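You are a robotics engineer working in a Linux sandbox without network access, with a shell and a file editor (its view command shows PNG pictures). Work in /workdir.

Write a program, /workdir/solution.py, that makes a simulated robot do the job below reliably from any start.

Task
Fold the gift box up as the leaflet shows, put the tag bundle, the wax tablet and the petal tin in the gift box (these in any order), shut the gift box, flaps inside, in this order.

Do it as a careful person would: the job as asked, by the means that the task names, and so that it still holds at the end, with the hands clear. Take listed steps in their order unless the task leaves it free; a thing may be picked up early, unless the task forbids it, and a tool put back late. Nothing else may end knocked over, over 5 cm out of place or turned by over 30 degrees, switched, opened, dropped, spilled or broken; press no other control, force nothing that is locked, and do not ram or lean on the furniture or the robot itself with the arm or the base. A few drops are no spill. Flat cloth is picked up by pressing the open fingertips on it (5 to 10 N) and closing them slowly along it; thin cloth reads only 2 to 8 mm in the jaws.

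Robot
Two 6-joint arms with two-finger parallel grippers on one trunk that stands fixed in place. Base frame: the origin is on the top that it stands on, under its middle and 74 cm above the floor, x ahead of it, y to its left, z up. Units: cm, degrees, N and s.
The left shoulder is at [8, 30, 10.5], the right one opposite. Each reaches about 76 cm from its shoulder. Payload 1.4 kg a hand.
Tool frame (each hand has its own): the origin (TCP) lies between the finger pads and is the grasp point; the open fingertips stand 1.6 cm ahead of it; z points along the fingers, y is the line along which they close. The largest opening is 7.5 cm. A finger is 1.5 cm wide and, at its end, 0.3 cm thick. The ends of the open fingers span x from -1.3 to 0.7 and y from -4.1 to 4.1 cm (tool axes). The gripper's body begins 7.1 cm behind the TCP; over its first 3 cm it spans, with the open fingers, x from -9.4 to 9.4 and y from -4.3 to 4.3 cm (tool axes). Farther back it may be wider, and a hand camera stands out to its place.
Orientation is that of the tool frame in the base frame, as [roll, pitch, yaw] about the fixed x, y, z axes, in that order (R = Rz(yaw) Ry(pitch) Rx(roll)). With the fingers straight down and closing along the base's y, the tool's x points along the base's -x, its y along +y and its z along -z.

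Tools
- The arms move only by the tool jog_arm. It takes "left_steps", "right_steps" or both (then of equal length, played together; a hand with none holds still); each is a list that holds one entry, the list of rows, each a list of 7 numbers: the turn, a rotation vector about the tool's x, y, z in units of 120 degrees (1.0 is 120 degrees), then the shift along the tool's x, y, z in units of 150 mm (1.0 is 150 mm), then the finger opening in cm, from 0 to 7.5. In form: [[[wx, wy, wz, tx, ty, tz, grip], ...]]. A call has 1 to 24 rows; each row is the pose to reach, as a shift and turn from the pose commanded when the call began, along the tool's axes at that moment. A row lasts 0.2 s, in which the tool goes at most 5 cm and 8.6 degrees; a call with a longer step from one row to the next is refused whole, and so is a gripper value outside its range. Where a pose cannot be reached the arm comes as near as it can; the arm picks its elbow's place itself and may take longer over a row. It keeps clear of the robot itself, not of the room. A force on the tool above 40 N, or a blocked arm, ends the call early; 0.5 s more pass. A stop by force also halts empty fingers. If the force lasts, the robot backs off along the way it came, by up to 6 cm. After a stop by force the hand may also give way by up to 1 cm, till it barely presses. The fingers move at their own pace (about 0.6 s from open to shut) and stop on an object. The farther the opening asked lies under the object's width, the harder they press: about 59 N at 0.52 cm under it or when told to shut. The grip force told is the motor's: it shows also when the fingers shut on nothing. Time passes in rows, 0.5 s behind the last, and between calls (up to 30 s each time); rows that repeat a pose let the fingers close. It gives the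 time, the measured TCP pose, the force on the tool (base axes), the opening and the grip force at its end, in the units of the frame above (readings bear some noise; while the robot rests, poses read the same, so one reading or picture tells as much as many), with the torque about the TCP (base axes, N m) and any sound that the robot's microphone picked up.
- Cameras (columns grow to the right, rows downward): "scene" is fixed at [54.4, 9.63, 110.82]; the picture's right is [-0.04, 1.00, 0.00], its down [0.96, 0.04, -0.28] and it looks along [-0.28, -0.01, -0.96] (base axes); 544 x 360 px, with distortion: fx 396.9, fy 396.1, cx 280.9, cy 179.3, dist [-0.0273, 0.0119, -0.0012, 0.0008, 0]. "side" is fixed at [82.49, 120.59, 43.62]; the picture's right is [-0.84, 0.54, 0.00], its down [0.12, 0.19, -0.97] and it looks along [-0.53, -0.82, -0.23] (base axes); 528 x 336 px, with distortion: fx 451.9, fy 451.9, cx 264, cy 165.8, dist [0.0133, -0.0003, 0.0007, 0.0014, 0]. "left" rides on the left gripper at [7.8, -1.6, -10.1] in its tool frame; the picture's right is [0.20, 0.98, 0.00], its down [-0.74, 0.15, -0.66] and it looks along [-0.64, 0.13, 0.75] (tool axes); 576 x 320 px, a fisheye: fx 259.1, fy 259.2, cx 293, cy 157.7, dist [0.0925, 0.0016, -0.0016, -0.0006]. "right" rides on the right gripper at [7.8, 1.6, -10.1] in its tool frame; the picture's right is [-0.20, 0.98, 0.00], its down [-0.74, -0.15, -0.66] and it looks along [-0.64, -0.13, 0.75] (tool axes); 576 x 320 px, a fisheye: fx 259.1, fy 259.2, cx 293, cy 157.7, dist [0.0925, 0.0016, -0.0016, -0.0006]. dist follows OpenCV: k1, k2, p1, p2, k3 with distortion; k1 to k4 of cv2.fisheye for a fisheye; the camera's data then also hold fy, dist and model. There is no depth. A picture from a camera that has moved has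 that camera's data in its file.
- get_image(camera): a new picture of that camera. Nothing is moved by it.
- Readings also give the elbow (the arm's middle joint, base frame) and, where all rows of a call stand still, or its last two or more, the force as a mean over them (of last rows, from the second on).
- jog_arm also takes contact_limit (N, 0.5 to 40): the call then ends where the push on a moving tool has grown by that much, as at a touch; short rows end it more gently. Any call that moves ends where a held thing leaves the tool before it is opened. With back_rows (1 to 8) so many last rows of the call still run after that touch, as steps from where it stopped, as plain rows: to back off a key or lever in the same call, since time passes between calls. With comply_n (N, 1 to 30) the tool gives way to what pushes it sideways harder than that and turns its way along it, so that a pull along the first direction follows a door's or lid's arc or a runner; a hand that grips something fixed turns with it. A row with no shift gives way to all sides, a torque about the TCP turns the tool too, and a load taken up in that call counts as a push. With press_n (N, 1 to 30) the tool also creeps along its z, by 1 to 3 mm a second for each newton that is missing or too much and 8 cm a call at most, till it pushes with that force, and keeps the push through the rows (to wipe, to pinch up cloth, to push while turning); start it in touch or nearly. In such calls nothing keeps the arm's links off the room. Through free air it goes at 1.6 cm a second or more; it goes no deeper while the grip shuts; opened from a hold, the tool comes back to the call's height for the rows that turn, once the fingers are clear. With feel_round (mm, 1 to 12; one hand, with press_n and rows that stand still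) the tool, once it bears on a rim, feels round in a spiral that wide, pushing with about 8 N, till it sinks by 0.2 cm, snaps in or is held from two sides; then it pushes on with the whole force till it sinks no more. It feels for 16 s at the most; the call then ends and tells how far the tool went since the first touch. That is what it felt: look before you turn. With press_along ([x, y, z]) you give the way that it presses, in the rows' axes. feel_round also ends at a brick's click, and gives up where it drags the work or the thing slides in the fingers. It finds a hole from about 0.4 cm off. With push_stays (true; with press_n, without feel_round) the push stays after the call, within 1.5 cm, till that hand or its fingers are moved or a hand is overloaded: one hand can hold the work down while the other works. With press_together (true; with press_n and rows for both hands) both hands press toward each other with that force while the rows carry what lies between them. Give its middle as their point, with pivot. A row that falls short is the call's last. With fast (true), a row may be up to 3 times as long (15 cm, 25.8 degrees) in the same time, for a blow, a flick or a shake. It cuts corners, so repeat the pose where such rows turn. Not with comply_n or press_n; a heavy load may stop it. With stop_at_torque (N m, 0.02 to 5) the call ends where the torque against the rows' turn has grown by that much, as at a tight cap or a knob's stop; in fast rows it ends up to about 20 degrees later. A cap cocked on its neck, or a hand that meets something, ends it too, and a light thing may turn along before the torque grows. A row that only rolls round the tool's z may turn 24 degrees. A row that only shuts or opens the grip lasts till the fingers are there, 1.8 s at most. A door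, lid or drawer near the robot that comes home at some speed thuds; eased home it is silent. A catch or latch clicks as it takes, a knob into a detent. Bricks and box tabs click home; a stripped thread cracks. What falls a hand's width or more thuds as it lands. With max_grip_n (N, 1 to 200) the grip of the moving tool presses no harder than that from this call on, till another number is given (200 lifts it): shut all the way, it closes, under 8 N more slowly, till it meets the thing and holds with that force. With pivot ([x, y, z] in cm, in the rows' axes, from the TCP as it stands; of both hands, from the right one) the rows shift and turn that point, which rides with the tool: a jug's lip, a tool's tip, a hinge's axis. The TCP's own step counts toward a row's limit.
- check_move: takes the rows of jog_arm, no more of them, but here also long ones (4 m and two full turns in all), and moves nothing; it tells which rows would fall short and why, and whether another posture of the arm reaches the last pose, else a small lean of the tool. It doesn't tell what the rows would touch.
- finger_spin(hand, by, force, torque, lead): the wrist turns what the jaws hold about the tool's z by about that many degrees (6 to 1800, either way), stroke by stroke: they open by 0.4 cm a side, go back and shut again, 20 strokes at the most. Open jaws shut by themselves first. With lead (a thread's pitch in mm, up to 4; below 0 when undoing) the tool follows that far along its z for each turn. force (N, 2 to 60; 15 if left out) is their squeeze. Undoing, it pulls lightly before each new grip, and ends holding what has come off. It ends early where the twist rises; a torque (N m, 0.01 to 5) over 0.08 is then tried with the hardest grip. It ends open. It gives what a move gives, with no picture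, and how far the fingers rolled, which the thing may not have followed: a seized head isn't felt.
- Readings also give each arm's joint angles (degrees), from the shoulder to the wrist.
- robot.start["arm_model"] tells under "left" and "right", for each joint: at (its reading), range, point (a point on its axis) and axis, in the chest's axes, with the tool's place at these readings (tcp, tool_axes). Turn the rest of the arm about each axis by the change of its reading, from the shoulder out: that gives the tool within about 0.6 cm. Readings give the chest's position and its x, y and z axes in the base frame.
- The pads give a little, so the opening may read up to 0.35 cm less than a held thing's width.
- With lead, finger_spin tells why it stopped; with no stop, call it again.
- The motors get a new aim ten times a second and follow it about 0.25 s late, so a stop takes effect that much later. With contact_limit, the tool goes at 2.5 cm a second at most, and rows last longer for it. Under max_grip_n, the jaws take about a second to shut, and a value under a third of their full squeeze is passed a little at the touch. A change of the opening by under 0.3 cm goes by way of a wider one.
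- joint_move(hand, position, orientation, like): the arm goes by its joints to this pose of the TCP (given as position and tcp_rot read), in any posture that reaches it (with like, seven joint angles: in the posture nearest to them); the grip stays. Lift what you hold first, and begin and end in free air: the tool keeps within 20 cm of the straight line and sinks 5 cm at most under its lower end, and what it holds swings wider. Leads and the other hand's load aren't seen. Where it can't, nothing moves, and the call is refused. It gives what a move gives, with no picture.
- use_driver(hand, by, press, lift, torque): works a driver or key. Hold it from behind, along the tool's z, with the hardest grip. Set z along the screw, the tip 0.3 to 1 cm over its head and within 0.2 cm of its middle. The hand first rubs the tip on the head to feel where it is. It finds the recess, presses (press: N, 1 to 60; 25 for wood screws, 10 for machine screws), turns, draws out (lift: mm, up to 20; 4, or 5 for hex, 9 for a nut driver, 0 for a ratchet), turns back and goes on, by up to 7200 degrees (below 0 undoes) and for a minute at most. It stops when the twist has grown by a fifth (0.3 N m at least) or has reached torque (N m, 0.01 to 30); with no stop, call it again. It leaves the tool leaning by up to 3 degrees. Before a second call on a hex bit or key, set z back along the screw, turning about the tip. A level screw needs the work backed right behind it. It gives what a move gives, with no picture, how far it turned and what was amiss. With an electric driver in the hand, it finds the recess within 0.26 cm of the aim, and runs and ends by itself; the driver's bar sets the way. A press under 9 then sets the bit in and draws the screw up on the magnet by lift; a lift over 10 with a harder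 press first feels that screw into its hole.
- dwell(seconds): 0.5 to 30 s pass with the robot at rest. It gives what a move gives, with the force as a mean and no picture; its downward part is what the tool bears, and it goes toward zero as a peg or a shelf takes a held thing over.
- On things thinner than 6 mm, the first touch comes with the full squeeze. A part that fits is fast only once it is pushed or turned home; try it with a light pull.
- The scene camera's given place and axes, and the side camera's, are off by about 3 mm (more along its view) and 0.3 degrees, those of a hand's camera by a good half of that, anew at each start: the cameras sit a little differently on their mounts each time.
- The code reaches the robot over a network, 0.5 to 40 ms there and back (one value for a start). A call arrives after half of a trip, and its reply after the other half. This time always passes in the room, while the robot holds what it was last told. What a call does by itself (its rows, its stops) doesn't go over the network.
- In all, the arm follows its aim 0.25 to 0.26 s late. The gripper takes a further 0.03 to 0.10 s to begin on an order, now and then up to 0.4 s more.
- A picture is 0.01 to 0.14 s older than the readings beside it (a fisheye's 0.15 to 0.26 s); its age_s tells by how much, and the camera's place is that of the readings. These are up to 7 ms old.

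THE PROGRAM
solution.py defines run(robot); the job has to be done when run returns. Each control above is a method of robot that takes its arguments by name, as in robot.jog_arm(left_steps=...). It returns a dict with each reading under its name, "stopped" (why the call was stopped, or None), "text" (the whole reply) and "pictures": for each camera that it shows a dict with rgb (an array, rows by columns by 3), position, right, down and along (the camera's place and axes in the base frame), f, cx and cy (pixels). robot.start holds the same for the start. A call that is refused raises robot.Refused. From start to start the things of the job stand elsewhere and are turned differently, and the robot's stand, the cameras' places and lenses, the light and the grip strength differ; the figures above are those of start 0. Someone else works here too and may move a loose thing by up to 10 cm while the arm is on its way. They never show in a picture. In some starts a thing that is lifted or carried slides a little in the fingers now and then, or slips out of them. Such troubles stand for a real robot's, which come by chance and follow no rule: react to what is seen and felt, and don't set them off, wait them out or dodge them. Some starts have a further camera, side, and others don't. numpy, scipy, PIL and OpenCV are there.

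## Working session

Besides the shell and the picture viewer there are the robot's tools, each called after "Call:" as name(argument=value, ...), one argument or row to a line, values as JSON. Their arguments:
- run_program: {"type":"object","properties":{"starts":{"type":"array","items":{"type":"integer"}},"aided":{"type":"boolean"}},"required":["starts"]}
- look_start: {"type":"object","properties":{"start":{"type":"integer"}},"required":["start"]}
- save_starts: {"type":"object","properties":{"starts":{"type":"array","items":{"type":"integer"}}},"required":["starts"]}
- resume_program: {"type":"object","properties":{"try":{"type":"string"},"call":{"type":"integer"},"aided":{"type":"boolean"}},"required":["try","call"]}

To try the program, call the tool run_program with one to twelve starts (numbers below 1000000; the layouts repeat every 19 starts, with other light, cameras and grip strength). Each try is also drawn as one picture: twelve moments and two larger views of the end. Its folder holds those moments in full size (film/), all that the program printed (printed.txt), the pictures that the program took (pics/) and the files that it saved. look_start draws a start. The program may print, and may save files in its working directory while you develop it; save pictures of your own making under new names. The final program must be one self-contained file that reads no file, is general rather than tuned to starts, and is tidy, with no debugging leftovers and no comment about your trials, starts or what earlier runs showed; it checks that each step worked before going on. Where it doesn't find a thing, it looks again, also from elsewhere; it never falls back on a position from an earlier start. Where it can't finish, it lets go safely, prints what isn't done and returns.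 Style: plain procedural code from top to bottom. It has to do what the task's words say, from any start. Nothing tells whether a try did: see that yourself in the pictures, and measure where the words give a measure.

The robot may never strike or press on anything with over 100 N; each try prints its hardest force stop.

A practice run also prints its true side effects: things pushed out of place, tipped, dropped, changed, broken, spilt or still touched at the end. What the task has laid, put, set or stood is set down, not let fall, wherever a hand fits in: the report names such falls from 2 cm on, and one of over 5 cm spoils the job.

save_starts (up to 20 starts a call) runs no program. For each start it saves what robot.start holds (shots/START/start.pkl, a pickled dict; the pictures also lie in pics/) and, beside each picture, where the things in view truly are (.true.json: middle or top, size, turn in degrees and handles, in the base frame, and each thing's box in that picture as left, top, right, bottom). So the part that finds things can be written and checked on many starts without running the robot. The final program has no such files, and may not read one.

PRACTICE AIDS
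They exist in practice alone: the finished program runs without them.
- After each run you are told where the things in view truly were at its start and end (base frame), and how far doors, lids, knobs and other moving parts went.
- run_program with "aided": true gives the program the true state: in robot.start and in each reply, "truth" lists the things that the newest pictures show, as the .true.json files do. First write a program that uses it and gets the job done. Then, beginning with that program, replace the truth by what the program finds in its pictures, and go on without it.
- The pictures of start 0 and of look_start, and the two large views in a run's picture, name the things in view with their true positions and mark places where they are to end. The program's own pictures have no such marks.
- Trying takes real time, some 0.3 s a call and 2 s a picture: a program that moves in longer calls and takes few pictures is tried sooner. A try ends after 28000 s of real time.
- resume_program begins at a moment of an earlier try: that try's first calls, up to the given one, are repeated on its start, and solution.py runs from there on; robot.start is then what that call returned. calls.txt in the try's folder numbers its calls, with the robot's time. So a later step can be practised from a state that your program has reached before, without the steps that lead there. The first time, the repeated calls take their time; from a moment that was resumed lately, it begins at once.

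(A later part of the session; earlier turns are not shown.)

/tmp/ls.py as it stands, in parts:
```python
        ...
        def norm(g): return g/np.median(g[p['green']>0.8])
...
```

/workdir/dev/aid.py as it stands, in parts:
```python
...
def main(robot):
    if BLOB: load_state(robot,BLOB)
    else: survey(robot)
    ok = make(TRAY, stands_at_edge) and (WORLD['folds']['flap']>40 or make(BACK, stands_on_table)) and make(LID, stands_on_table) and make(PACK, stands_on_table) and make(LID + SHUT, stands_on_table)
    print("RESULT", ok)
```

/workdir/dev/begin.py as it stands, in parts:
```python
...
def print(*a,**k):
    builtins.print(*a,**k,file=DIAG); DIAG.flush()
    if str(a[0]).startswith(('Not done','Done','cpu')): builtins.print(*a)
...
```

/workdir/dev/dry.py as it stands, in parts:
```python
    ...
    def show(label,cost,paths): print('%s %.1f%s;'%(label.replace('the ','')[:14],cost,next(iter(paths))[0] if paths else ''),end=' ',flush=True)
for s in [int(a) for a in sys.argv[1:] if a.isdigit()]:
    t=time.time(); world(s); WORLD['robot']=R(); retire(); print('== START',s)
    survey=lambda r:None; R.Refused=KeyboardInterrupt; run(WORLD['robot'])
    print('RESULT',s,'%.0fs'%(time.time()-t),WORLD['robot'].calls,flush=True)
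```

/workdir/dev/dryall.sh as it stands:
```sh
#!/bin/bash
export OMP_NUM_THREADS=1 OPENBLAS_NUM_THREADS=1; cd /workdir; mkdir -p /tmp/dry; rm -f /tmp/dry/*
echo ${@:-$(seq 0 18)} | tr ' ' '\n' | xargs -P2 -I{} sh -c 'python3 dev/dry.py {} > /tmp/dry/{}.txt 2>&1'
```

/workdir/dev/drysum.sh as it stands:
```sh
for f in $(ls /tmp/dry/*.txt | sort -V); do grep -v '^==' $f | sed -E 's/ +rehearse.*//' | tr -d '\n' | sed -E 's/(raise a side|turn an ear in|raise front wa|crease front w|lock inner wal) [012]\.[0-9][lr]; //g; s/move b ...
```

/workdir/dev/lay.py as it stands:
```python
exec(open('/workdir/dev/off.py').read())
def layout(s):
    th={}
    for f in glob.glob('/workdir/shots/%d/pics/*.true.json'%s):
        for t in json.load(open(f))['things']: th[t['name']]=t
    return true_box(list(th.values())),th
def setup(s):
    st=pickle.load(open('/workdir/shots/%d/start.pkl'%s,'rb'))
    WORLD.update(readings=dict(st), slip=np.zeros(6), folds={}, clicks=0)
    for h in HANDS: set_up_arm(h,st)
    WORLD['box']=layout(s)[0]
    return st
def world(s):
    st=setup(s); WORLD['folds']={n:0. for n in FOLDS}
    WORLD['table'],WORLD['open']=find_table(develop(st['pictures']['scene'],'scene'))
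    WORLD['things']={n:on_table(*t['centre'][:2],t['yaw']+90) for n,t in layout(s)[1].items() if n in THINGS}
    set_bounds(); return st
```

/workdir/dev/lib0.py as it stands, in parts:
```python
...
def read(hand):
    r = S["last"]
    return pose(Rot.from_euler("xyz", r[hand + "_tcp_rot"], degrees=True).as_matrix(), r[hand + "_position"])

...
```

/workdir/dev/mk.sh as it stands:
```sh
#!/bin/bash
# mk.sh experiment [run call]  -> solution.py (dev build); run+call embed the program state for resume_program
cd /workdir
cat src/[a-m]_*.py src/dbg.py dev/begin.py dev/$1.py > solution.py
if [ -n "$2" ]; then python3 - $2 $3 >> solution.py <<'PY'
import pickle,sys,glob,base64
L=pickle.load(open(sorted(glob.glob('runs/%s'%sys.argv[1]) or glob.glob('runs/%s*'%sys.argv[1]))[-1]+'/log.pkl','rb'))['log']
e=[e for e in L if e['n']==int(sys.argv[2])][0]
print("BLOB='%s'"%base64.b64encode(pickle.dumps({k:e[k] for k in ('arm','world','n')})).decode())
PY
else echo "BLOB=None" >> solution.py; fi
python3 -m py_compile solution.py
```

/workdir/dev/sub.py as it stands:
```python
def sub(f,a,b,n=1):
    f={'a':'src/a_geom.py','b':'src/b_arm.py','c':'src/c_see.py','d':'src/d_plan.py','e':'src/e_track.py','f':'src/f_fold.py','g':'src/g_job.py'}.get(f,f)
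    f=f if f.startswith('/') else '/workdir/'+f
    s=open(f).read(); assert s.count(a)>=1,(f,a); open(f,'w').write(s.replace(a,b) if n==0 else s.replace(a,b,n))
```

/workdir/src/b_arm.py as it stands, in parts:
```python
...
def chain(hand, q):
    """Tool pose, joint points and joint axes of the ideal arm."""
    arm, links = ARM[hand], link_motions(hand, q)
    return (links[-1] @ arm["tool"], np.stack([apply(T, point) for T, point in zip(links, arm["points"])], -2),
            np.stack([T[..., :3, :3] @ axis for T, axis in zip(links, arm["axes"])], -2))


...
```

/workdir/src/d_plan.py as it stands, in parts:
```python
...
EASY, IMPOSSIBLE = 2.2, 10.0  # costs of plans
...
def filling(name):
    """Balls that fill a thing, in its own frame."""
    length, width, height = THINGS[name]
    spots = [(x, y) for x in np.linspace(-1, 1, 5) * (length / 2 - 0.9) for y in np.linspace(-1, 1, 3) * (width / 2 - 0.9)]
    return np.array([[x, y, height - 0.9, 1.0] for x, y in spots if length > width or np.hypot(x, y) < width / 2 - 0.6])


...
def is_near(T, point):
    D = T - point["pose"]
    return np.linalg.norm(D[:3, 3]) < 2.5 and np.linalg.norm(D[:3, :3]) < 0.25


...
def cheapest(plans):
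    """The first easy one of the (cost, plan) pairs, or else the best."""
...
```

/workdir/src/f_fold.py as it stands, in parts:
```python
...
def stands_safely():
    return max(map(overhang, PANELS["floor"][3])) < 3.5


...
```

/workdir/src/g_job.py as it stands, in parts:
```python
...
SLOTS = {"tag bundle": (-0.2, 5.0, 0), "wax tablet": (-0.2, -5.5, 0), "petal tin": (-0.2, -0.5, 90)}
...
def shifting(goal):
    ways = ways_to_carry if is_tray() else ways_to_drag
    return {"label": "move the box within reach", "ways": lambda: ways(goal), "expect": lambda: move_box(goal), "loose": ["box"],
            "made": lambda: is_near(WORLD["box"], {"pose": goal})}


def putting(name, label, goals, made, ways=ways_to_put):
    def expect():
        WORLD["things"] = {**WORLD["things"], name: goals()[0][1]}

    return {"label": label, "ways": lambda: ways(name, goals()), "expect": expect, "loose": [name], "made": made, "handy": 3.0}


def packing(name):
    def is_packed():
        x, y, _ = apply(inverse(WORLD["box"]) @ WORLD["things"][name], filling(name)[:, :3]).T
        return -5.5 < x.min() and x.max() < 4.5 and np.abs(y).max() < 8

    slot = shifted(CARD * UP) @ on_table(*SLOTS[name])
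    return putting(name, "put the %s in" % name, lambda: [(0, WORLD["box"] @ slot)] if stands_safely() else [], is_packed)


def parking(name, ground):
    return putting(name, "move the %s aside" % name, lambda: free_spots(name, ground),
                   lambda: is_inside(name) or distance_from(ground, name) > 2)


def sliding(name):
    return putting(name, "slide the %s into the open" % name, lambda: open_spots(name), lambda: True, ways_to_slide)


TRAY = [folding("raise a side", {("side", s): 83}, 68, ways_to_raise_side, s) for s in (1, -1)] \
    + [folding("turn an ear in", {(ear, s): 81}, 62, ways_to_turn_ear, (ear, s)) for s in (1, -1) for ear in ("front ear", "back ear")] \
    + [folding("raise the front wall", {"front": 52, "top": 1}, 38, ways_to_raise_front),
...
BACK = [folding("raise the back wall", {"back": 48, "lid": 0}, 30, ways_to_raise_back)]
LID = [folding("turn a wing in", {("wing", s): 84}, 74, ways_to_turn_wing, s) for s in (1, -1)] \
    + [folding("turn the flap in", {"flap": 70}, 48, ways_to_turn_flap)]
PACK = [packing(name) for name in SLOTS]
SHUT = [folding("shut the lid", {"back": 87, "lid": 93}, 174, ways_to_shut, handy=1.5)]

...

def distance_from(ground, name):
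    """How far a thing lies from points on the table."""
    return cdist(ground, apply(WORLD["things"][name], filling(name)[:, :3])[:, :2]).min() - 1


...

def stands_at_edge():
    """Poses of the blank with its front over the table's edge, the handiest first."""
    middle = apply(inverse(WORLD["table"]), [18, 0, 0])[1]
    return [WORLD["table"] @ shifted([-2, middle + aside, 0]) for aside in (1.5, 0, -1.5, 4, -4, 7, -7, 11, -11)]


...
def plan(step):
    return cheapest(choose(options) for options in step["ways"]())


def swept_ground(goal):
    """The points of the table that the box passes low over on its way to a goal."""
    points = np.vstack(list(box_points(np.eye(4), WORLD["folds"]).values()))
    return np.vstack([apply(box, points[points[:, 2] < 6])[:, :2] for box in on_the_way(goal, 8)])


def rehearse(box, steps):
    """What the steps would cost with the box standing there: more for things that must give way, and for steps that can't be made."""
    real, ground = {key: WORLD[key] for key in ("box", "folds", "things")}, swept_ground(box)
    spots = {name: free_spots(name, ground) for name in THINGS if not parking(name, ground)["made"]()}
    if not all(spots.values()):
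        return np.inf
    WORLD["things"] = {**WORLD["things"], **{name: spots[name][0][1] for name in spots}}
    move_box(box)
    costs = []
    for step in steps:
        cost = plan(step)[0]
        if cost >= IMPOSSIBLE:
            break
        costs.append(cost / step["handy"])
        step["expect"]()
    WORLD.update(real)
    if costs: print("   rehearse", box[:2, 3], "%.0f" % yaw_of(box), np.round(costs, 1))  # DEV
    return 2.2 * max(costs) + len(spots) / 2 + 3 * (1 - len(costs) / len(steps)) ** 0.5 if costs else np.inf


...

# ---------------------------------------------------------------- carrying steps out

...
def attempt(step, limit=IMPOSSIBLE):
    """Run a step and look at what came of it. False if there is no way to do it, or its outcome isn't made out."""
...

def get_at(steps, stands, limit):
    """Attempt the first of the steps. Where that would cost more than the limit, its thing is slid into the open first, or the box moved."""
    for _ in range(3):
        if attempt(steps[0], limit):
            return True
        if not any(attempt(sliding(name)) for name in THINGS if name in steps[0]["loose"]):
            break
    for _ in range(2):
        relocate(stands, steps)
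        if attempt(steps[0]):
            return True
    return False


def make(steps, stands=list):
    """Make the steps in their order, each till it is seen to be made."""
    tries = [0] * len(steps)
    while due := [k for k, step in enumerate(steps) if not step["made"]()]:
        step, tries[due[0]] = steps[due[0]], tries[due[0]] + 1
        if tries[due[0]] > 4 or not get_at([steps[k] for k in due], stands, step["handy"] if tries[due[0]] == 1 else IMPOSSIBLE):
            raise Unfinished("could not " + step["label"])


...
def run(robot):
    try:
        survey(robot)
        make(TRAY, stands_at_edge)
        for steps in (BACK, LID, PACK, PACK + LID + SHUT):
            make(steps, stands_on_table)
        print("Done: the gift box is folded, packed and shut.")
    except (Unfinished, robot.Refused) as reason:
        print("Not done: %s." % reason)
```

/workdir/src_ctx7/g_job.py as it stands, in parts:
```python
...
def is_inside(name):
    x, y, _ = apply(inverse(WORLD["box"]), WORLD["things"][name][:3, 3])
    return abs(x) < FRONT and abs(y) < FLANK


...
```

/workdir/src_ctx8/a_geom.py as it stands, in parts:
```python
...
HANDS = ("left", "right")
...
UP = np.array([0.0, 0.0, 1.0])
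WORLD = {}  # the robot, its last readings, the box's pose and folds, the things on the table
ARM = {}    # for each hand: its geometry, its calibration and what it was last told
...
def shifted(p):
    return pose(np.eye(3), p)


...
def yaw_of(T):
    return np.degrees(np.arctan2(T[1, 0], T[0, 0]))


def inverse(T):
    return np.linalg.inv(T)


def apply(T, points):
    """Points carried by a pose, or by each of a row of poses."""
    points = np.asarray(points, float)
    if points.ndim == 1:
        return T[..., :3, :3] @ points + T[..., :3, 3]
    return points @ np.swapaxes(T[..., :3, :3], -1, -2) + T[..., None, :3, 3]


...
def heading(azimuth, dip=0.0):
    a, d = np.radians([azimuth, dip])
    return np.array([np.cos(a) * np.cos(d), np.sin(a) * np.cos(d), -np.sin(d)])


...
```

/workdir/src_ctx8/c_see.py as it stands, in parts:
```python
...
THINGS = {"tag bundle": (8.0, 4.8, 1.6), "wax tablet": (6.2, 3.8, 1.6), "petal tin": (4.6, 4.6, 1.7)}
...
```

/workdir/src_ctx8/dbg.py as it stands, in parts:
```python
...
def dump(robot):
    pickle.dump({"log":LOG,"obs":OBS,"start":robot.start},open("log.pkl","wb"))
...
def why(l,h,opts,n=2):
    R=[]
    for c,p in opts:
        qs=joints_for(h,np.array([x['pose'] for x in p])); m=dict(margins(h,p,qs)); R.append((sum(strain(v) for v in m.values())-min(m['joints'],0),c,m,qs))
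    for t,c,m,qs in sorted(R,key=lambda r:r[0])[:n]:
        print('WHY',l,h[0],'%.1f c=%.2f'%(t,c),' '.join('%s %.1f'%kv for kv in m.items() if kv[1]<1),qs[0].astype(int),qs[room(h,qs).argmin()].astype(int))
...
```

```bash
cd /workdir && export OMP_NUM_THREADS=1 OPENBLAS_NUM_THREADS=1 && cat > /tmp/e.py <<'E'
exec(open('/workdir/dev/sub.py').read())
sub('dev/dry.py',"for s in [int(a)","""_approach=approach; BAD={}
def approach(step,limit):
    p=_approach(step,limit)
    if p: BAD.clear()
    else: BAD[step['label']]=step
    return p
def blame():
    print('\\n  AT',WORLD['box'][:2,3],round(yaw_of(WORLD['box'])),{k[:3]:v[:2,3].round().tolist() for k,v in WORLD['things'].items()},np.round(WORLD['bounds']),WORLD['folds']['back'].round())
    for l,step in BAD.items():
        for o in list(step['ways']())[:2]:
            h=next(iter(o)); v=list(o[h]); why('%s n%d'%(l[:12],len(v)),h,v[::1+len(v)//300],1)
    pickle.dump((ARM,{k:v for k,v in WORLD.items() if k!='robot'}),open('/tmp/dry/%d.pkl'%s,'wb'))
for s in [int(a)""")
sub('dev/dry.py',"    print('RESULT'","    if BAD: blame()\n    print('RESULT'")
E
python3 /tmp/e.py; dev/dryall.sh 13 11 12 15 2 0; grep -hE "AT|WHY|RESULT" /tmp/dry/*.txt | cut -c1-170
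```

```text
  AT [20.28 -7.56] -89 {'tag': [27.0, -22.0], 'wax': [27.0, -32.0], 'pet': [31.0, 24.0]} [-43. -46.  89.] 35.0
WHY move the tag n96 r 15.4 c=1.66 itself -1.0 [ 22 -14 126  55  97  28] [104 -25 131  59  89   0]
WHY move the tag n96 l 22.4 c=2.27 itself -2.3 [ 77  60  27  73 131  63] [ 77  60  27  73 131  63]
RESULT 0 59s 229
  AT [22.91 -3.39] -81 {'tag': [25.0, -17.0], 'wax': [24.0, -30.0], 'pet': [22.0, 30.0]} [-39. -39.  93.] 48.0
WHY move the tag n96 r 21.4 c=1.25 itself -2.2 [ 38   0 115  65  90 -23] [104 -10 122  68  89   0]
WHY move the tag n96 l 16.6 c=1.92 itself -1.5 [ 63  43  54  62  65 -50] [ 63  43  54  62  65 -50]
RESULT 11 75s 233
  AT [29.52 11.19] 44 {'tag': [47.0, -12.0], 'wax': [29.0, -24.0], 'pet': [-1.0, 21.0]} [-57. -63.  79.] 37.0
WHY move the box n16 r 146.1 c=0.45 joints -13.0 table -5.0 lag -50.9 itself -1.2 palm -2.2 [ 47 122 -99 154  45 -84] [ 47 128 -99 148  45 -84]
WHY move the box n16 l 31.8 c=0.00 joints -0.7 lag -1.6 [ 29  18  88  72  90 -16] [  74   50   38   91   90 -105]
WHY turn a wing  n16 l 96.9 c=0.32 joints -1.7 lag -6.0 itself -2.0 palm 0.4 fingers -2.6 [103  24  91  97 123  29] [ 93  30  91  99 107 -83]
WHY turn a wing  n16 r 14.5 c=0.32 itself -0.3 palm 0.3 [104  26  80  70 133   9] [104  26  80  70 133   9]
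RESULT 12 73s 201
  AT [ 21.73 -11.27] -103 {'tag': [6.0, -45.0], 'wax': [19.0, -43.0], 'pet': [24.0, 30.0]} [-39. -58.  89.] 47.0
WHY put the tag  n24 r 15.8 c=0.66 itself -0.7 things 0.7 load 0.5 [-109  -28  136   73   59  -90] [-109  -28  136   73   59  -90]
WHY put the tag  n24 l 158.4 c=0.78 joints -13.0 table -9.5 walls 0.3 lag -51.0 itself -3.7 palm -1.3 [ 93 128 -99 143 118  72] [ 93 132 -99 139 118  72]
RESULT 13 92s 252
  AT [29.63  4.03] 0 {'tag': [24.0, -30.0], 'wax': [23.0, -13.0], 'pet': [11.0, 45.0]} [-38. -39. 109.] 48.0
WHY move the wax n168 r 54.2 c=1.20 itself -2.2 palm -0.6 fingers -1.9 load 0.3 [ 40   2 112  65  89  19] [104 -10 122  68  90   0]
WHY move the wax n168 l 14.0 c=1.50 joints -0.0 lag 0.9 [ 73  49  44  86  89 -85] [ 73  49  44  86  89 -85]
RESULT 15 97s 207
  AT [ 21.71 -11.06] -101 {'tag': [27.0, -12.0], 'wax': [1.0, -10.0], 'pet': [18.0, 41.0]} [-44. -39. 105.] 45.0
WHY put the wax  n24 r 23.8 c=0.07 itself -2.3 fingers 0.3 [113  -7 122  65  89 -50] [ 65   0 112  68  90 -13]
WHY put the wax  n24 l 14.7 c=0.18 joints 0.3 itself -0.3 [91 31 74 73 90 75] [ 77  42  53  83  89 -23]
WHY move the wax n192 r 55.0 c=1.74 joints 0.2 itself -3.2 palm 0.5 load -2.2 [119   0 117  70  98 -44] [77 41 62 84 81 43]
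WHY move the wax n192 l 20.5 c=2.02 itself -1.7 things 0.1 load 0.2 [104  28  79  71 120  88] [104  28  79  71 120  88]
RESULT 2 83s 256
```

```bash
cd /workdir && python3 - <<'E'
import cv2,glob,numpy as np
f=sorted(glob.glob('runs/048_start5/film/*'))[0]; im=cv2.imread(f); print(f,im.shape)
s=im.shape[1]/302.
src=np.float32([[84,44],[128,11],[153,43],[113,74]])*s
M=cv2.getPerspectiveTransform(src,np.float32([[20,20],[680,20],[680,480],[20,480]]))
cv2.imwrite('v/a.png',cv2.warpPerspective(im,M,(700,500),flags=cv2.INTER_CUBIC))
E
ls v | head -40 | tr '\n' ' '
```

```text
runs/048_start5/film/00_0s.png (400, 640, 3)
1.png 2.png 3.png a.png b.png d1.txt d2.txt m0.png m1.png s.png 
```

View /workdir/v/a.png

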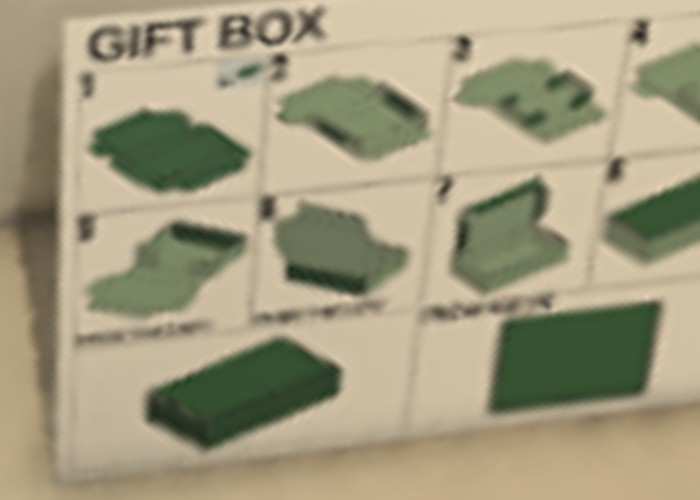

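```bash
cd /workdir && export OMP_NUM_THREADS=1 OPENBLAS_NUM_THREADS=1 && cat > /tmp/e.py <<'E'
exec(open('/workdir/dev/sub.py').read())
s=open('/workdir/src/g_job.py').read()
a=s.index('def distance_from'); b=s.index('def stands_at_edge')
s=s[:a]+'''def footprint(name, spot=None):
    return apply(WORLD["things"][name] if spot is None else spot, filling(name)[:, :3])[:, :2]


def cramp(spot):
    """How many cm nearer to the mast or an arm's foot a spot is than a hand would like."""
    return max(0, 16 - np.linalg.norm(spot[:2, 3] + [3, 0]), *(21 - np.linalg.norm(spot[:2, 3] - ARM[hand]["points"][0][:2]) for hand in HANDS))


def free_spots(name, ground, most):
    """The best few spots for a thing, with their costs: surely on the table, clear of that ground and of the other things, and cramped so much at most."""
    start, spots = WORLD["things"][name], []
    known = apply(inverse(WORLD["table"]), [0 * UP, *(T[:3, 3] for T in WORLD["things"].values()), *(ARM[hand]["points"][0] for hand in HANDS)])
    taken = np.vstack([ground] + [footprint(other) for other in THINGS if other != name])
    for way, azimuth in itertools.product((3.5, 6, 9, 13, 18, 25, 35, 50), range(0, 360, 15)):
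        spot = shifted(way * heading(azimuth)) @ start
        (ahead, aside, _), clearance = apply(inverse(WORLD["table"]), spot[:3, 3]), cdist(taken, footprint(name, spot)).min()
        if known[:, 0].min() < ahead < -5.5 and known[:, 1].min() - 2.5 < aside < known[:, 1].max() + 2.5 and clearance > 3.5 and cramp(spot) <= most:
            spots.append((way / 40 + cramp(spot) / 6 + 4 / min(clearance, 12) - 0.4, spot))
    spots.sort(key=lambda spot: spot[0])
    return [spot for k, spot in enumerate(spots) if all(np.linalg.norm(spot[1] - other) > 2 for _, other in spots[:k])][:8]


'''+s[b:]
a=s.index('def rehearse'); b=s.index('# ---------------------------------------------------------------- carrying steps out')
s=s[:a]+'''def clearing(goal):
    """The steps that move aside what lies in the box's way to a goal."""
    return [step for step in (parking(name, swept_ground(goal)) for name in THINGS) if not step["made"]()]


def rehearse(given, steps):
    """The costs of as many of the steps as could be made in a row, once the given ones are made."""
    real, costs = {key: WORLD[key] for key in ("box", "folds", "things")}, []
    for step in given:
        step["expect"]()
    for step in steps:
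        cost = plan(step)[0]
        if cost >= IMPOSSIBLE:
            break
        costs.append(cost / step["handy"])
        step["expect"]()
    WORLD.update(real)
    return costs


def stand_cost(goal, steps):
    """What the steps would cost with the box standing there: more for things that must give way, and for steps that can't be made."""
    moves = clearing(goal) + [shifting(goal)]
    costs = rehearse(moves, steps)
    ahead = rehearse([], moves) if costs else []
    if costs: print("   rehearse", goal[:2, 3], "%.0f" % yaw_of(goal), np.round(ahead, 1), np.round(costs, 1))  # DEV
    return 2.2 * max(costs + ahead) + 0.8 * len(moves[1:]) + 3 * (1 - len(costs) / len(steps)) ** 0.5 if len(ahead) == len(moves) else np.inf


def relocate(stands, steps):
    """Take the box to the stand that suits the steps best, if there is one."""
    cost, goal = cheapest((stand_cost(box, steps), box) for box in stands())
    if cost < np.inf:
        make(clearing(goal))
        attempt(shifting(goal))


'''+s[b:]
a=s.index('def putting'); b=s.index('def packing')
s=s[:a]+'''def putting(name, label, goals, made, means):
    def expect():
        WORLD["things"] = {**WORLD["things"], **{name: goal for _, goal in goals()[:1]}}

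    return {"label": label, "ways": lambda: (way for ways in means for way in ways(name, goals())), "expect": expect, "loose": [name],
            "made": made, "handy": 3.0}


'''+s[b:]
a=s.index('def parking'); b=s.index('TRAY = [')
s=s[:a]+'''def parking(name, ground):
    return putting(name, "move the %s aside" % name, lambda: free_spots(name, ground, 5),
                   lambda: is_inside(name) or cdist(ground, footprint(name)).min() > 2.4, [ways_to_put, ways_to_slide])


def fetching(name):
    return putting(name, "slide the %s into the open" % name, lambda: free_spots(name, swept_ground(WORLD["box"]), cramp(WORLD["things"][name]) - 2),
                   lambda: True, [ways_to_slide])


'''+s[b:]
a=s.index('def get_at'); b=s.index('def make(')
s=s[:a]+'''def get_at(steps, stands, limit):
    """Attempt the first of the steps. Where that would cost more than the limit, its thing is first slid into the open, or the box moved."""
    fetches = [fetching(name) for name in THINGS if name in steps[0]["loose"]]
    for wanted in (steps, fetches or steps, steps):
        if attempt(steps[0], limit) or any(map(attempt, fetches)) and attempt(steps[0], limit):
            return True
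        relocate(stands, wanted)
        limit = IMPOSSIBLE
    return attempt(steps[0])


'''+s[b:]
open('/workdir/src/g_job.py','w').write(s)
sub('g','if stands_safely() else [], is_packed)','if stands_safely() else [], is_packed, [ways_to_put])')
sub('g','''is_near(WORLD["box"], {"pose": goal})}''','''is_near(WORLD["box"], {"pose": goal}), "handy": 3.0}''')
sub('g','points[points[:, 2] < 6]','points[points[:, 2] < 4]')
sub('g','''        for steps in (BACK, LID, PACK, PACK + LID + SHUT):
            make(steps, stands_on_table)''','''        make(BACK, stands_on_table)
        make(LID, stands_on_table)
        pack = [packing(name) for name in sorted(SLOTS, key=lambda name: (SLOTS[name][2], cramp(WORLD["things"][name])))]
        make(pack, stands_on_table)
        make(pack + LID + SHUT, stands_on_table)''')
sub('g','PACK = [packing(name) for name in SLOTS]\n','')
E
python3 /tmp/e.py; dev/dryall.sh 13 11 12 15 2 0; sh dev/drysum.sh;  grep -hE "AT|WHY" /tmp/dry/*.txt | cut -c1-170
```

```text
raise a side inf;mv 0.3l; B 1.4l; W 1.9l; W inf;mv 0.9r; W 1.6l; F 2.3l; put wax 1.3r; put tag inf; slide tag bund 1.5r; put tag 1.3r; put petal inf; slide petal ti inf;mv 1.1r; put petal 0.8l; shut lid inf;mv 0.5r; shut lid 0.7l; DONE RESULT 0 59s 304

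raise a side inf;move tag 1.0r; mv 0.9l; B 1.8l; W inf;mv 1.1r; W 2.1l; W 1.5l; F 2.9l;move tag 1.1r; mv 0.4r; F 2.1l; put tag 1.1r; put wax inf; slide wax tabl 1.8r; put wax 2.8l; put petal inf; slide petal ti 0.6l; put petal inf;mv 0.6r; put petal inf; slide petal ti inf; put petal inf; slide petal ti inf;mv 0.4r; put petal 2.3l; shut lid 0.8l; DONE RESULT 2 142s 329

raise a side inf;mv 0.4l; turn an ear in 14.2l;mv 1.5l; B 1.8l; W inf;move wax 1.0r; mv 0.9r; W 2.0l; W 1.6l; F 3.1l;mv 0.4r; F 3.1l; put wax 1.0r; put tag 3.6l; slide tag bund 1.4r; put tag 1.1r; put petal inf; slide petal ti 0.8l; put petal inf;mv 1.0r; put petal 0.9l; shut lid inf;mv 0.5r; shut lid 0.7l; DONE RESULT 11 166s 330

raise a side inf;mv 0.3l; B 2.1l; W 2.8r; W 1.3r; F 4.3l;mv 1.7l; F 2.1l; put tag 1.2r; put wax 1.0r; put petal inf; slide petal ti 1.2l;    reach left 15.3put petal inf;mv 1.3l; put petal 5.1l; shut lid 2.1l;mv 0.5r; shut lid 0.7l; DONE RESULT 12 80s 306

raise a side inf;move petal1.9l; mv 0.9l; B 1.8l; W 2.5l; W inf;mv 0.6r; W 1.8l; F 3.1l;mv 0.4r; F 2.7l; put wax 1.3r; put tag inf; slide tag bund 1.7r; put tag 1.2r; put petal inf; slide petal ti 0.6l; put petal inf;mv 2.0l; put petal 0.8l; shut lid 1.2r; DONE RESULT 13 140s 326

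raise a side inf;mv 0.4l; turn an ear in 3.1l;move wax 2.4r; mv 1.5l; B 1.7l; W inf;mv 0.5r; W 2.4l; W 2.6l;    reach left 15.6   reach left 15.6W 1.6l;    reach left 15.6W 1.6l;    reach left 15.6W 1.6l;    reach left 15.6move tag 1.9r; mv 0.6r; W 1.5l; F 2.4l; put tag 1.5r; put wax 3.7l; slide wax tabl 2.0r; put wax 2.4r; put petal inf; slide petal ti 0.8l; put petal 2.6l; shut lid 0.8l; DONE RESULT 15 214s 331
```

```bash
cd /workdir && export OMP_NUM_THREADS=1 OPENBLAS_NUM_THREADS=1 && cat > /tmp/e.py <<'E'
exec(open('/workdir/dev/sub.py').read())
sub('g','''    cost, goal = cheapest((stand_cost(box, steps), box) for box in stands())
    if cost < np.inf:''','''    cost, goal = cheapest((stand_cost(box, steps), box) for box in itertools.chain([WORLD["box"]], stands()))
    if cost < np.inf and goal is not WORLD["box"]:''')
sub('g','''    fetches = [fetching(name) for name in THINGS if name in steps[0]["loose"]]
    for wanted in (steps, fetches or steps, steps):
        if attempt(steps[0], limit) or any(map(attempt, fetches)) and attempt(steps[0], limit):
            return True
        relocate(stands, wanted)
        limit = IMPOSSIBLE
    return attempt(steps[0])''','''    names = [name for name in THINGS if name in steps[0]["loose"]]
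    for more in range(3):
        fetches = [fetching(name) for name in names if more or cramp(WORLD["things"][name]) > 3.5]
        if attempt(steps[0], limit + more) or any(map(attempt, fetches)) and attempt(steps[0], limit + more):
            return True
        relocate(stands, fetches * (more == 1) + steps)
    return attempt(steps[0])''')
sub('g','''    return max(0, 16 - np.linalg.norm(spot[:2, 3] + [3, 0]), *(21''','''    _, aside, _ = apply(inverse(WORLD["table"]), spot[:3, 3])
    return max(0, 17 - np.linalg.norm(spot[:2, 3] + [2, 0]), *(21''')
sub('g','''    _, aside, _ = apply(inverse(WORLD["table"]), spot[:3, 3])
    return max(0, 17''','''    return max(0, 17''')
sub('dev/dry.py',"for s in [int(a)","""_reach=reach
def reach(h,g,limit=IMPOSSIBLE):
    r=_reach(h,g,limit)
    if not r: pickle.dump((ARM,{k:v for k,v in WORLD.items() if k!='robot'},h,g),open('/tmp/reach%d.pkl'%s,'wb'))
    return r
for s in [int(a)""")
E
python3 /tmp/e.py; cat > /tmp/t.py <<'E'
exec(open('/workdir/dev/lay.py').read())
world(11); WORLD['things']={}; F=dict(WORLD['folds']); print(WORLD['table'][:2,3])
for dx in map(float,sys.argv[1:]):
  for aside in (-3,-1.5,0,1.5,3,4.5):
    WORLD['box']=WORLD['table']@shifted([dx,aside,0]); WORLD['folds']=dict(F); c=[]
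    for st in TRAY: c.append(plan(st)[0]); st['expect']()
    print(dx,aside,np.round(c,1))
E
python3 /tmp/t.py -2.5 > /tmp/t1.txt & python3 /tmp/t.py -1.5; wait; cat /tmp/t1.txt
```

```text
[31.69  0.24]
-1.5 -3 [0.1 0.2 0.6 1.5 0.5 1.7 0.2 2.2 2.1]
-1.5 -1.5 [0.1 0.2 0.6 1.6 0.5 1.3 0.1 2.2 2.1]
-1.5 0 [0.1 0.2 0.5 1.8 0.5 1.2 0.2 2.2 2. ]
-1.5 1.5 [0.1 0.2 0.5 2.1 0.6 1.3 0.1 2.3 2. ]
-1.5 3 [0.1 0.2 0.5 2.4 0.6 1.5 0.1 2.2 2.1]
-1.5 4.5 [0.1 0.2 0.6 1.9 0.6 1.1 0.2 2.1 2. ]
[31.69  0.24]
-2.5 -3 [0.4 0.4 0.6 1.4 0.5 2.2 0.2 2.2 2.1]
-2.5 -1.5 [0.3 0.4 0.6 1.5 0.5 1.5 0.1 2.2 2.1]
-2.5 0 [0.3 0.4 0.5 1.6 0.5 1.3 0.1 2.2 2. ]
-2.5 1.5 [0.3 0.4 0.5 1.8 0.5 1.4 0.1 2.3 2. ]
-2.5 3 [0.3 0.4 0.5 2.5 0.6 1.5 0.1 2.3 1.9]
-2.5 4.5 [0.4 0.4 0.5 2.4 0.6 2.1 0.2 2.1 1.9]
```

```bash
cd /workdir && python3 - <<'E'
exec(open('/workdir/dev/sub.py').read())
sub('g','for aside in (1.5, 0, -1.5, 4, -4, 7, -7, 11, -11)]','for aside in (0, 1.5, -1.5, 4, -4, 7, -7, 11, -11)]')
E
dev/dryall.sh 15 18; sh dev/drysum.sh; dev/mk.sh all
```

```text
raise a side inf;mv 0.4l; B 1.8l; W inf;move tag 1.7r; move wax 2.4r; mv 0.8r; W 2.0l; W 1.5l; F 2.9l;mv 0.4r; F 2.8l; put tag 1.1r; put wax 2.1l; put petal inf; slide petal ti 0.8l; put petal 1.5l; shut lid 0.7l; DONE RESULT 15 116s 310

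raise a side inf;move petal0.8l; mv 0.7l; B 1.8l; W inf;mv 0.5r; W 2.1l; W 1.5l; F 2.6l; put wax 1.0r; put tag 2.6r; put petal inf;move petal1.0l; mv 0.6r; put petal 0.9l; shut lid inf;mv 0.5r; shut lid 0.7l; DONE RESULT 18 84s 317
```

Call:
run_program(
  starts=[0,20,21,22,23,24,25,30,31,32,34,37],
  aided=true,
)

```text
start 0: the program ran to its end; ended at 1133 s after 429 calls; force stops 0; side effects: none; picture: runs/050_start0/film.png
truly, at the start (base frame, cm): gift box middle [18.3, 0.5, 0.2], turned 89.0 degrees; tag bundle middle [12.6, -19.4, 0.8], turned -97.0 degrees; gift box inside top [18.2, 0.5, 0.3], turned 89.0 degrees; wax tablet middle [27.2, -32.1, 0.8], turned 33.0 degrees; petal tin middle [31.2, 24.4, 0.9], turned -63.0 degrees; gift box right front ear middle [27.2, 11.7, 0.2], turned to -0.0 degrees (shut 90.0, open 0.0); gift box left front ear middle [26.8, -10.9, 0.2], turned to -0.0 degrees (shut 90.0, open 0.0); gift box right side middle [18.5, 11.8, 0.2], turned to 0.0 degrees (shut 90.0, open 0.0); gift box left side middle [18.1, -10.8, 0.2], turned to 0.0 degrees (shut 90.0, open 0.0); gift box inner wall middle [31.7, 0.3, 0.2], turned to 0.0 degrees (shut 90.0, open 0.0); gift box wall top middle [29.2, 0.3, 0.2], turned to -0.0 degrees (shut 90.0, open 0.0); gift box front wall middle [26.8, 0.4, 0.2], turned to -0.0 degrees (shut 90.0, open 0.0); gift box right back ear middle [10.2, 12.0, 0.2], turned to 0.0 degrees (shut 90.0, open 0.0); gift box left back ear middle [9.8, -10.6, 0.2], turned to 0.0 degrees (shut 90.0, open 0.0); gift box back wall middle [9.9, 0.7, 0.2], turned to -0.0 degrees (shut 90.0, open 0.0); gift box right lid wing middle [1.9, 11.1, 0.2], turned to 0.0 degrees (shut 90.0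, open 0.0)
truly, at the end (base frame, cm): gift box middle [35.0, -2.0, 0.2], turned 88.0 degrees; tag bundle middle [12.6, -19.4, 0.8], turned -97.0 degrees; gift box inside top [34.8, -2.0, 0.3], turned 88.0 degrees; wax tablet middle [27.2, -32.1, 0.8], turned 33.0 degrees; petal tin middle [31.2, 24.4, 0.9], turned -63.0 degrees; gift box left side middle [34.7, -11.2, 2.3], turned to 88.7 degrees (shut 90.0, open 0.0); gift box left front ear middle [40.7, -8.7, 2.4], turned to 89.6 degrees (shut 90.0, open 0.0); gift box right side middle [35.2, 7.2, 2.3], turned to 88.7 degrees (shut 90.0, open 0.0); gift box left back ear middle [28.6, -8.6, 2.3], turned to 83.1 degrees (shut 90.0, open 0.0); gift box left lid wing middle [19.2, -11.8, 4.8], turned to 0.4 degrees (shut 90.0, open 0.0); gift box wall top middle [40.9, -2.2, 4.6], turned to 73.3 degrees (shut 90.0, open 0.0); gift box right front ear middle [41.1, 4.3, 2.4], turned to 89.6 degrees (shut 90.0, open 0.0); gift box inner wall middle [40.6, -2.2, 2.5], turned to 105.4 degrees (shut 90.0, open 0.0); gift box front wall middle [41.3, -2.2, 2.3], turned to 89.6 degrees (shut 90.0, open 0.0); gift box right back ear middle [29.0, 4.9, 2.3], turned to 83.0 degrees (shut 90.0, open 0.0); gift box right lid wing middle [19.8, 8.7, 4.7], turned to -0.8 degrees (shut 90.0, open 0.0)
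truly, parts that move: gift box right front ear turns from 90 (shut) to 0 (open) degrees: -0 at the start, -15.2 to 140.1 on the way, 89.6 at the end; gift box left front ear turns from 90 (shut) to 0 (open) degrees: -0 at the start, -16.9 to 140.2 on the way, 89.6 at the end; gift box right side turns from 90 (shut) to 0 (open) degrees: 0 at the start, 0 to 141.6 on the way, 88.7 at the end; gift box left side turns from 90 (shut) to 0 (open) degrees: 0 at the start, 0 to 142 on the way, 88.7 at the end; gift box inner wall turns from 90 (shut) to 0 (open) degrees: 0 at the start, -1.9 to 110.9 on the way, 105.4 at the end; gift box wall top turns from 90 (shut) to 0 (open) degrees: -0 at the start, -0 to 97.8 on the way, 73.3 at the end; gift box front wall turns from 90 (shut) to 0 (open) degrees: -0 at the start, -0.4 to 96 on the way, 89.6 at the end; gift box right back ear turns from 90 (shut) to 0 (open) degrees: 0 at the start, -15.1 to 139.4 on the way, 83 at the end
solution.py:29: RuntimeWarning: invalid value encountered in divide
  return v / np.linalg.norm(v)
Not done: could not turn a wing in.
cpu 200 calls 429 time 1133

start 20: the program ran to its end; ended at 266 s after 93 calls; force stops 0; side effects: none; picture: runs/050_start20/film.png
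truly, at the start (base frame, cm): gift box middle [17.5, -9.6, 0.2], turned 118.0 degrees; tag bundle middle [23.5, -33.3, 0.8], turned -48.0 degrees; gift box inside top [17.4, -9.7, 0.3], turned 118.0 degrees; wax tablet middle [20.0, -48.8, 0.8], turned -2.0 degrees; petal tin middle [11.4, 11.3, 0.9], turned -176.0 degrees; gift box left front ear middle [30.5, -15.4, 0.2], turned to -0.0 degrees (shut 90.0, open 0.0); gift box left side middle [22.9, -19.5, 0.2], turned to 0.0 degrees (shut 90.0, open 0.0); gift box left back ear middle [15.5, -23.5, 0.2], turned to 0.0 degrees (shut 90.0, open 0.0); gift box wall top middle [27.1, -4.4, 0.2], turned to -0.0 degrees (shut 90.0, open 0.0); gift box front wall middle [24.9, -5.6, 0.2], turned to -0.0 degrees (shut 90.0, open 0.0); gift box inner wall middle [29.3, -3.2, 0.2], turned to -0.0 degrees (shut 90.0, open 0.0); gift box right front ear middle [19.7, 4.5, 0.2], turned to -0.0 degrees (shut 90.0, open 0.0); gift box left lid wing middle [7.8, -26.5, 0.2], turned to 0.0 degrees (shut 90.0, open 0.0); gift box back wall middle [10.1, -13.6, 0.2], turned to -0.0 degrees (shut 90.0, open 0.0); gift box lid middle [3.2, -17.3, 0.2], turned to -0.0 degrees (shut 90.0, open 0.0); gift box right side middle [12.1, 0.4, 0.2], turned to 0.0 degrees (shut 90.0, open 0.0)
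truly, at the end (base frame, cm): gift box middle [29.5, 0.5, 0.2], turned 95.0 degrees; tag bundle middle [23.5, -33.3, 0.8], turned -48.0 degrees; gift box inside top [29.3, 0.5, 0.3], turned 95.0 degrees; wax tablet middle [20.0, -48.8, 0.8], turned -2.0 degrees; petal tin middle [23.9, 23.8, 0.9], turned 138.0 degrees; gift box right front ear middle [37.2, 12.5, 0.2], turned to -0.0 degrees (shut 90.0, open 0.0); gift box left front ear middle [39.0, -10.0, 0.2], turned to -0.0 degrees (shut 90.0, open 0.0); gift box left side middle [30.4, -10.8, 0.2], turned to 0.2 degrees (shut 90.0, open 0.0); gift box right side middle [28.6, 11.8, 0.2], turned to 0.5 degrees (shut 90.0, open 0.0); gift box left back ear middle [22.1, -11.4, 0.2], turned to 0.2 degrees (shut 90.0, open 0.0); gift box right back ear middle [20.2, 11.1, 0.2], turned to 0.2 degrees (shut 90.0, open 0.0); gift box inner wall middle [42.8, 1.6, 0.2], turned to -0.0 degrees (shut 90.0, open 0.0); gift box wall top middle [40.4, 1.4, 0.2], turned to 0.0 degrees (shut 90.0, open 0.0); gift box front wall middle [37.9, 1.2, 0.2], turned to 0.0 degrees (shut 90.0, open 0.0); gift box left lid wing middle [13.8, -11.1, 0.2], turned to 0.0 degrees (shut 90.0, open 0.0); gift box right lid wing middle [12.1, 9.4, 0.2], turned to 0.0 degrees (shut 90.0, open 0.0)
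truly, parts that move: gift box left front ear turns from 90 (shut) to 0 (open) degrees: -0 at the start, -0 to -0 on the way, -0 at the end; gift box left side turns from 90 (shut) to 0 (open) degrees: 0 at the start, 0 to 0.2 on the way, 0.2 at the end; gift box left back ear turns from 90 (shut) to 0 (open) degrees: 0 at the start, 0 to 0.2 on the way, 0.2 at the end; gift box wall top turns from 90 (shut) to 0 (open) degrees: -0 at the start, -0 to -0 on the way, 0 at the end; gift box front wall turns from 90 (shut) to 0 (open) degrees: -0 at the start, -0 to -0 on the way, 0 at the end; gift box inner wall turns from 90 (shut) to 0 (open) degrees: -0 at the start, -0 to -0 on the way, -0 at the end; gift box right front ear turns from 90 (shut) to 0 (open) degrees: -0 at the start, -0 to -0 on the way, -0 at the end; gift box left lid wing turns from 90 (shut) to 0 (open) degrees: 0 at the start, 0 to 0 on the way, 0 at the end
Not done: could not raise a side.
cpu 151 calls 93 time 266

start 21: the program ran to its end; ended at 1049 s after 335 calls; force stops 0; side effects: gift box flap is still touched; picture: runs/050_start21/film.png
truly, at the start (base frame, cm): gift box middle [16.7, 13.4, 0.2], turned 93.0 degrees; tag bundle middle [22.4, -10.7, 0.8], turned -106.0 degrees; gift box inside top [16.6, 13.4, 0.3], turned 93.0 degrees; wax tablet middle [0.9, -9.8, 0.8], turned -106.0 degrees; petal tin middle [17.5, 41.4, 0.9], turned -114.0 degrees; gift box right front ear middle [24.8, 25.1, 0.2], turned to -0.0 degrees (shut 90.0, open 0.0); gift box inner wall middle [30.1, 14.0, 0.2], turned to -0.0 degrees (shut 90.0, open 0.0); gift box wall top middle [27.6, 13.9, 0.2], turned to -0.0 degrees (shut 90.0, open 0.0); gift box front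 wall middle [25.2, 13.8, 0.2], turned to -0.0 degrees (shut 90.0, open 0.0); gift box right side middle [16.2, 24.7, 0.2], turned to 0.0 degrees (shut 90.0, open 0.0); gift box left front ear middle [25.9, 2.5, 0.2], turned to -0.0 degrees (shut 90.0, open 0.0); gift box right back ear middle [7.9, 24.3, 0.2], turned to 0.0 degrees (shut 90.0, open 0.0); gift box left side middle [17.3, 2.1, 0.2], turned to 0.0 degrees (shut 90.0, open 0.0); gift box back wall middle [8.3, 13.0, 0.2], turned to -0.0 degrees (shut 90.0, open 0.0); gift box right lid wing middle [-0.3, 22.9, 0.2], turned to 0.0 degrees (shut 90.0, open 0.0); gift box left back ear middle [8.9, 1.7, 0.2], turned to 0.0 degrees (shut 90.0, open 0.0)
truly, at the end (base frame, cm): gift box middle [29.2, 2.3, 0.9], turned 91.0 degrees; tag bundle middle [25.4, -23.1, 0.8], turned -105.0 degrees; gift box inside top [29.1, 2.3, 1.0], turned 91.0 degrees; wax tablet middle [0.9, -9.8, 0.8], turned -106.0 degrees; petal tin middle [17.5, 41.4, 0.9], turned -114.0 degrees; gift box right front ear middle [34.8, 8.8, 3.8], turned to 89.5 degrees (shut 90.0, open 0.0); gift box right side middle [28.9, 11.4, 3.0], turned to 88.9 degrees (shut 90.0, open 0.0); gift box left side middle [29.1, -6.9, 3.0], turned to 88.9 degrees (shut 90.0, open 0.0); gift box left front ear middle [34.9, -4.2, 3.8], turned to 89.5 degrees (shut 90.0, open 0.0); gift box wall top middle [34.6, 2.3, 5.9], turned to 81.7 degrees (shut 90.0, open 0.0); gift box front wall middle [35.2, 2.3, 3.8], turned to 89.4 degrees (shut 90.0, open 0.0); gift box inner wall middle [34.5, 2.3, 3.8], turned to 97.2 degrees (shut 90.0, open 0.0); gift box right back ear middle [22.7, 9.0, 2.3], turned to 82.1 degrees (shut 90.0, open 0.0); gift box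 left back ear middle [22.9, -4.6, 2.3], turned to 82.8 degrees (shut 90.0, open 0.0); gift box right lid wing middle [12.7, 12.4, 1.7], turned to 0.4 degrees (shut 90.0, open 0.0); gift box back wall middle [20.9, 2.2, 0.5], turned to 16.4 degrees (shut 90.0, open 0.0)
truly, parts that move: gift box right front ear turns from 90 (shut) to 0 (open) degrees: -0 at the start, -18.6 to 141.2 on the way, 89.5 at the end; gift box inner wall turns from 90 (shut) to 0 (open) degrees: -0 at the start, -1.7 to 109.2 on the way, 97.2 at the end; gift box wall top turns from 90 (shut) to 0 (open) degrees: -0 at the start, -0 to 98.9 on the way, 81.7 at the end; gift box front wall turns from 90 (shut) to 0 (open) degrees: -0 at the start, -0.2 to 92.3 on the way, 89.4 at the end; gift box right side turns from 90 (shut) to 0 (open) degrees: 0 at the start, 0 to 142.6 on the way, 88.9 at the end; gift box left front ear turns from 90 (shut) to 0 (open) degrees: -0 at the start, -14.1 to 140 on the way, 89.5 at the end; gift box right back ear turns from 90 (shut) to 0 (open) degrees: 0 at the start, -18.6 to 138.2 on the way, 82.1 at the end; gift box left side turns from 90 (shut) to 0 (open) degrees: 0 at the start, 0 to 141.1 on the way, 88.9 at the end
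Not done: could not raise the back wall.
cpu 246 calls 335 time 1049

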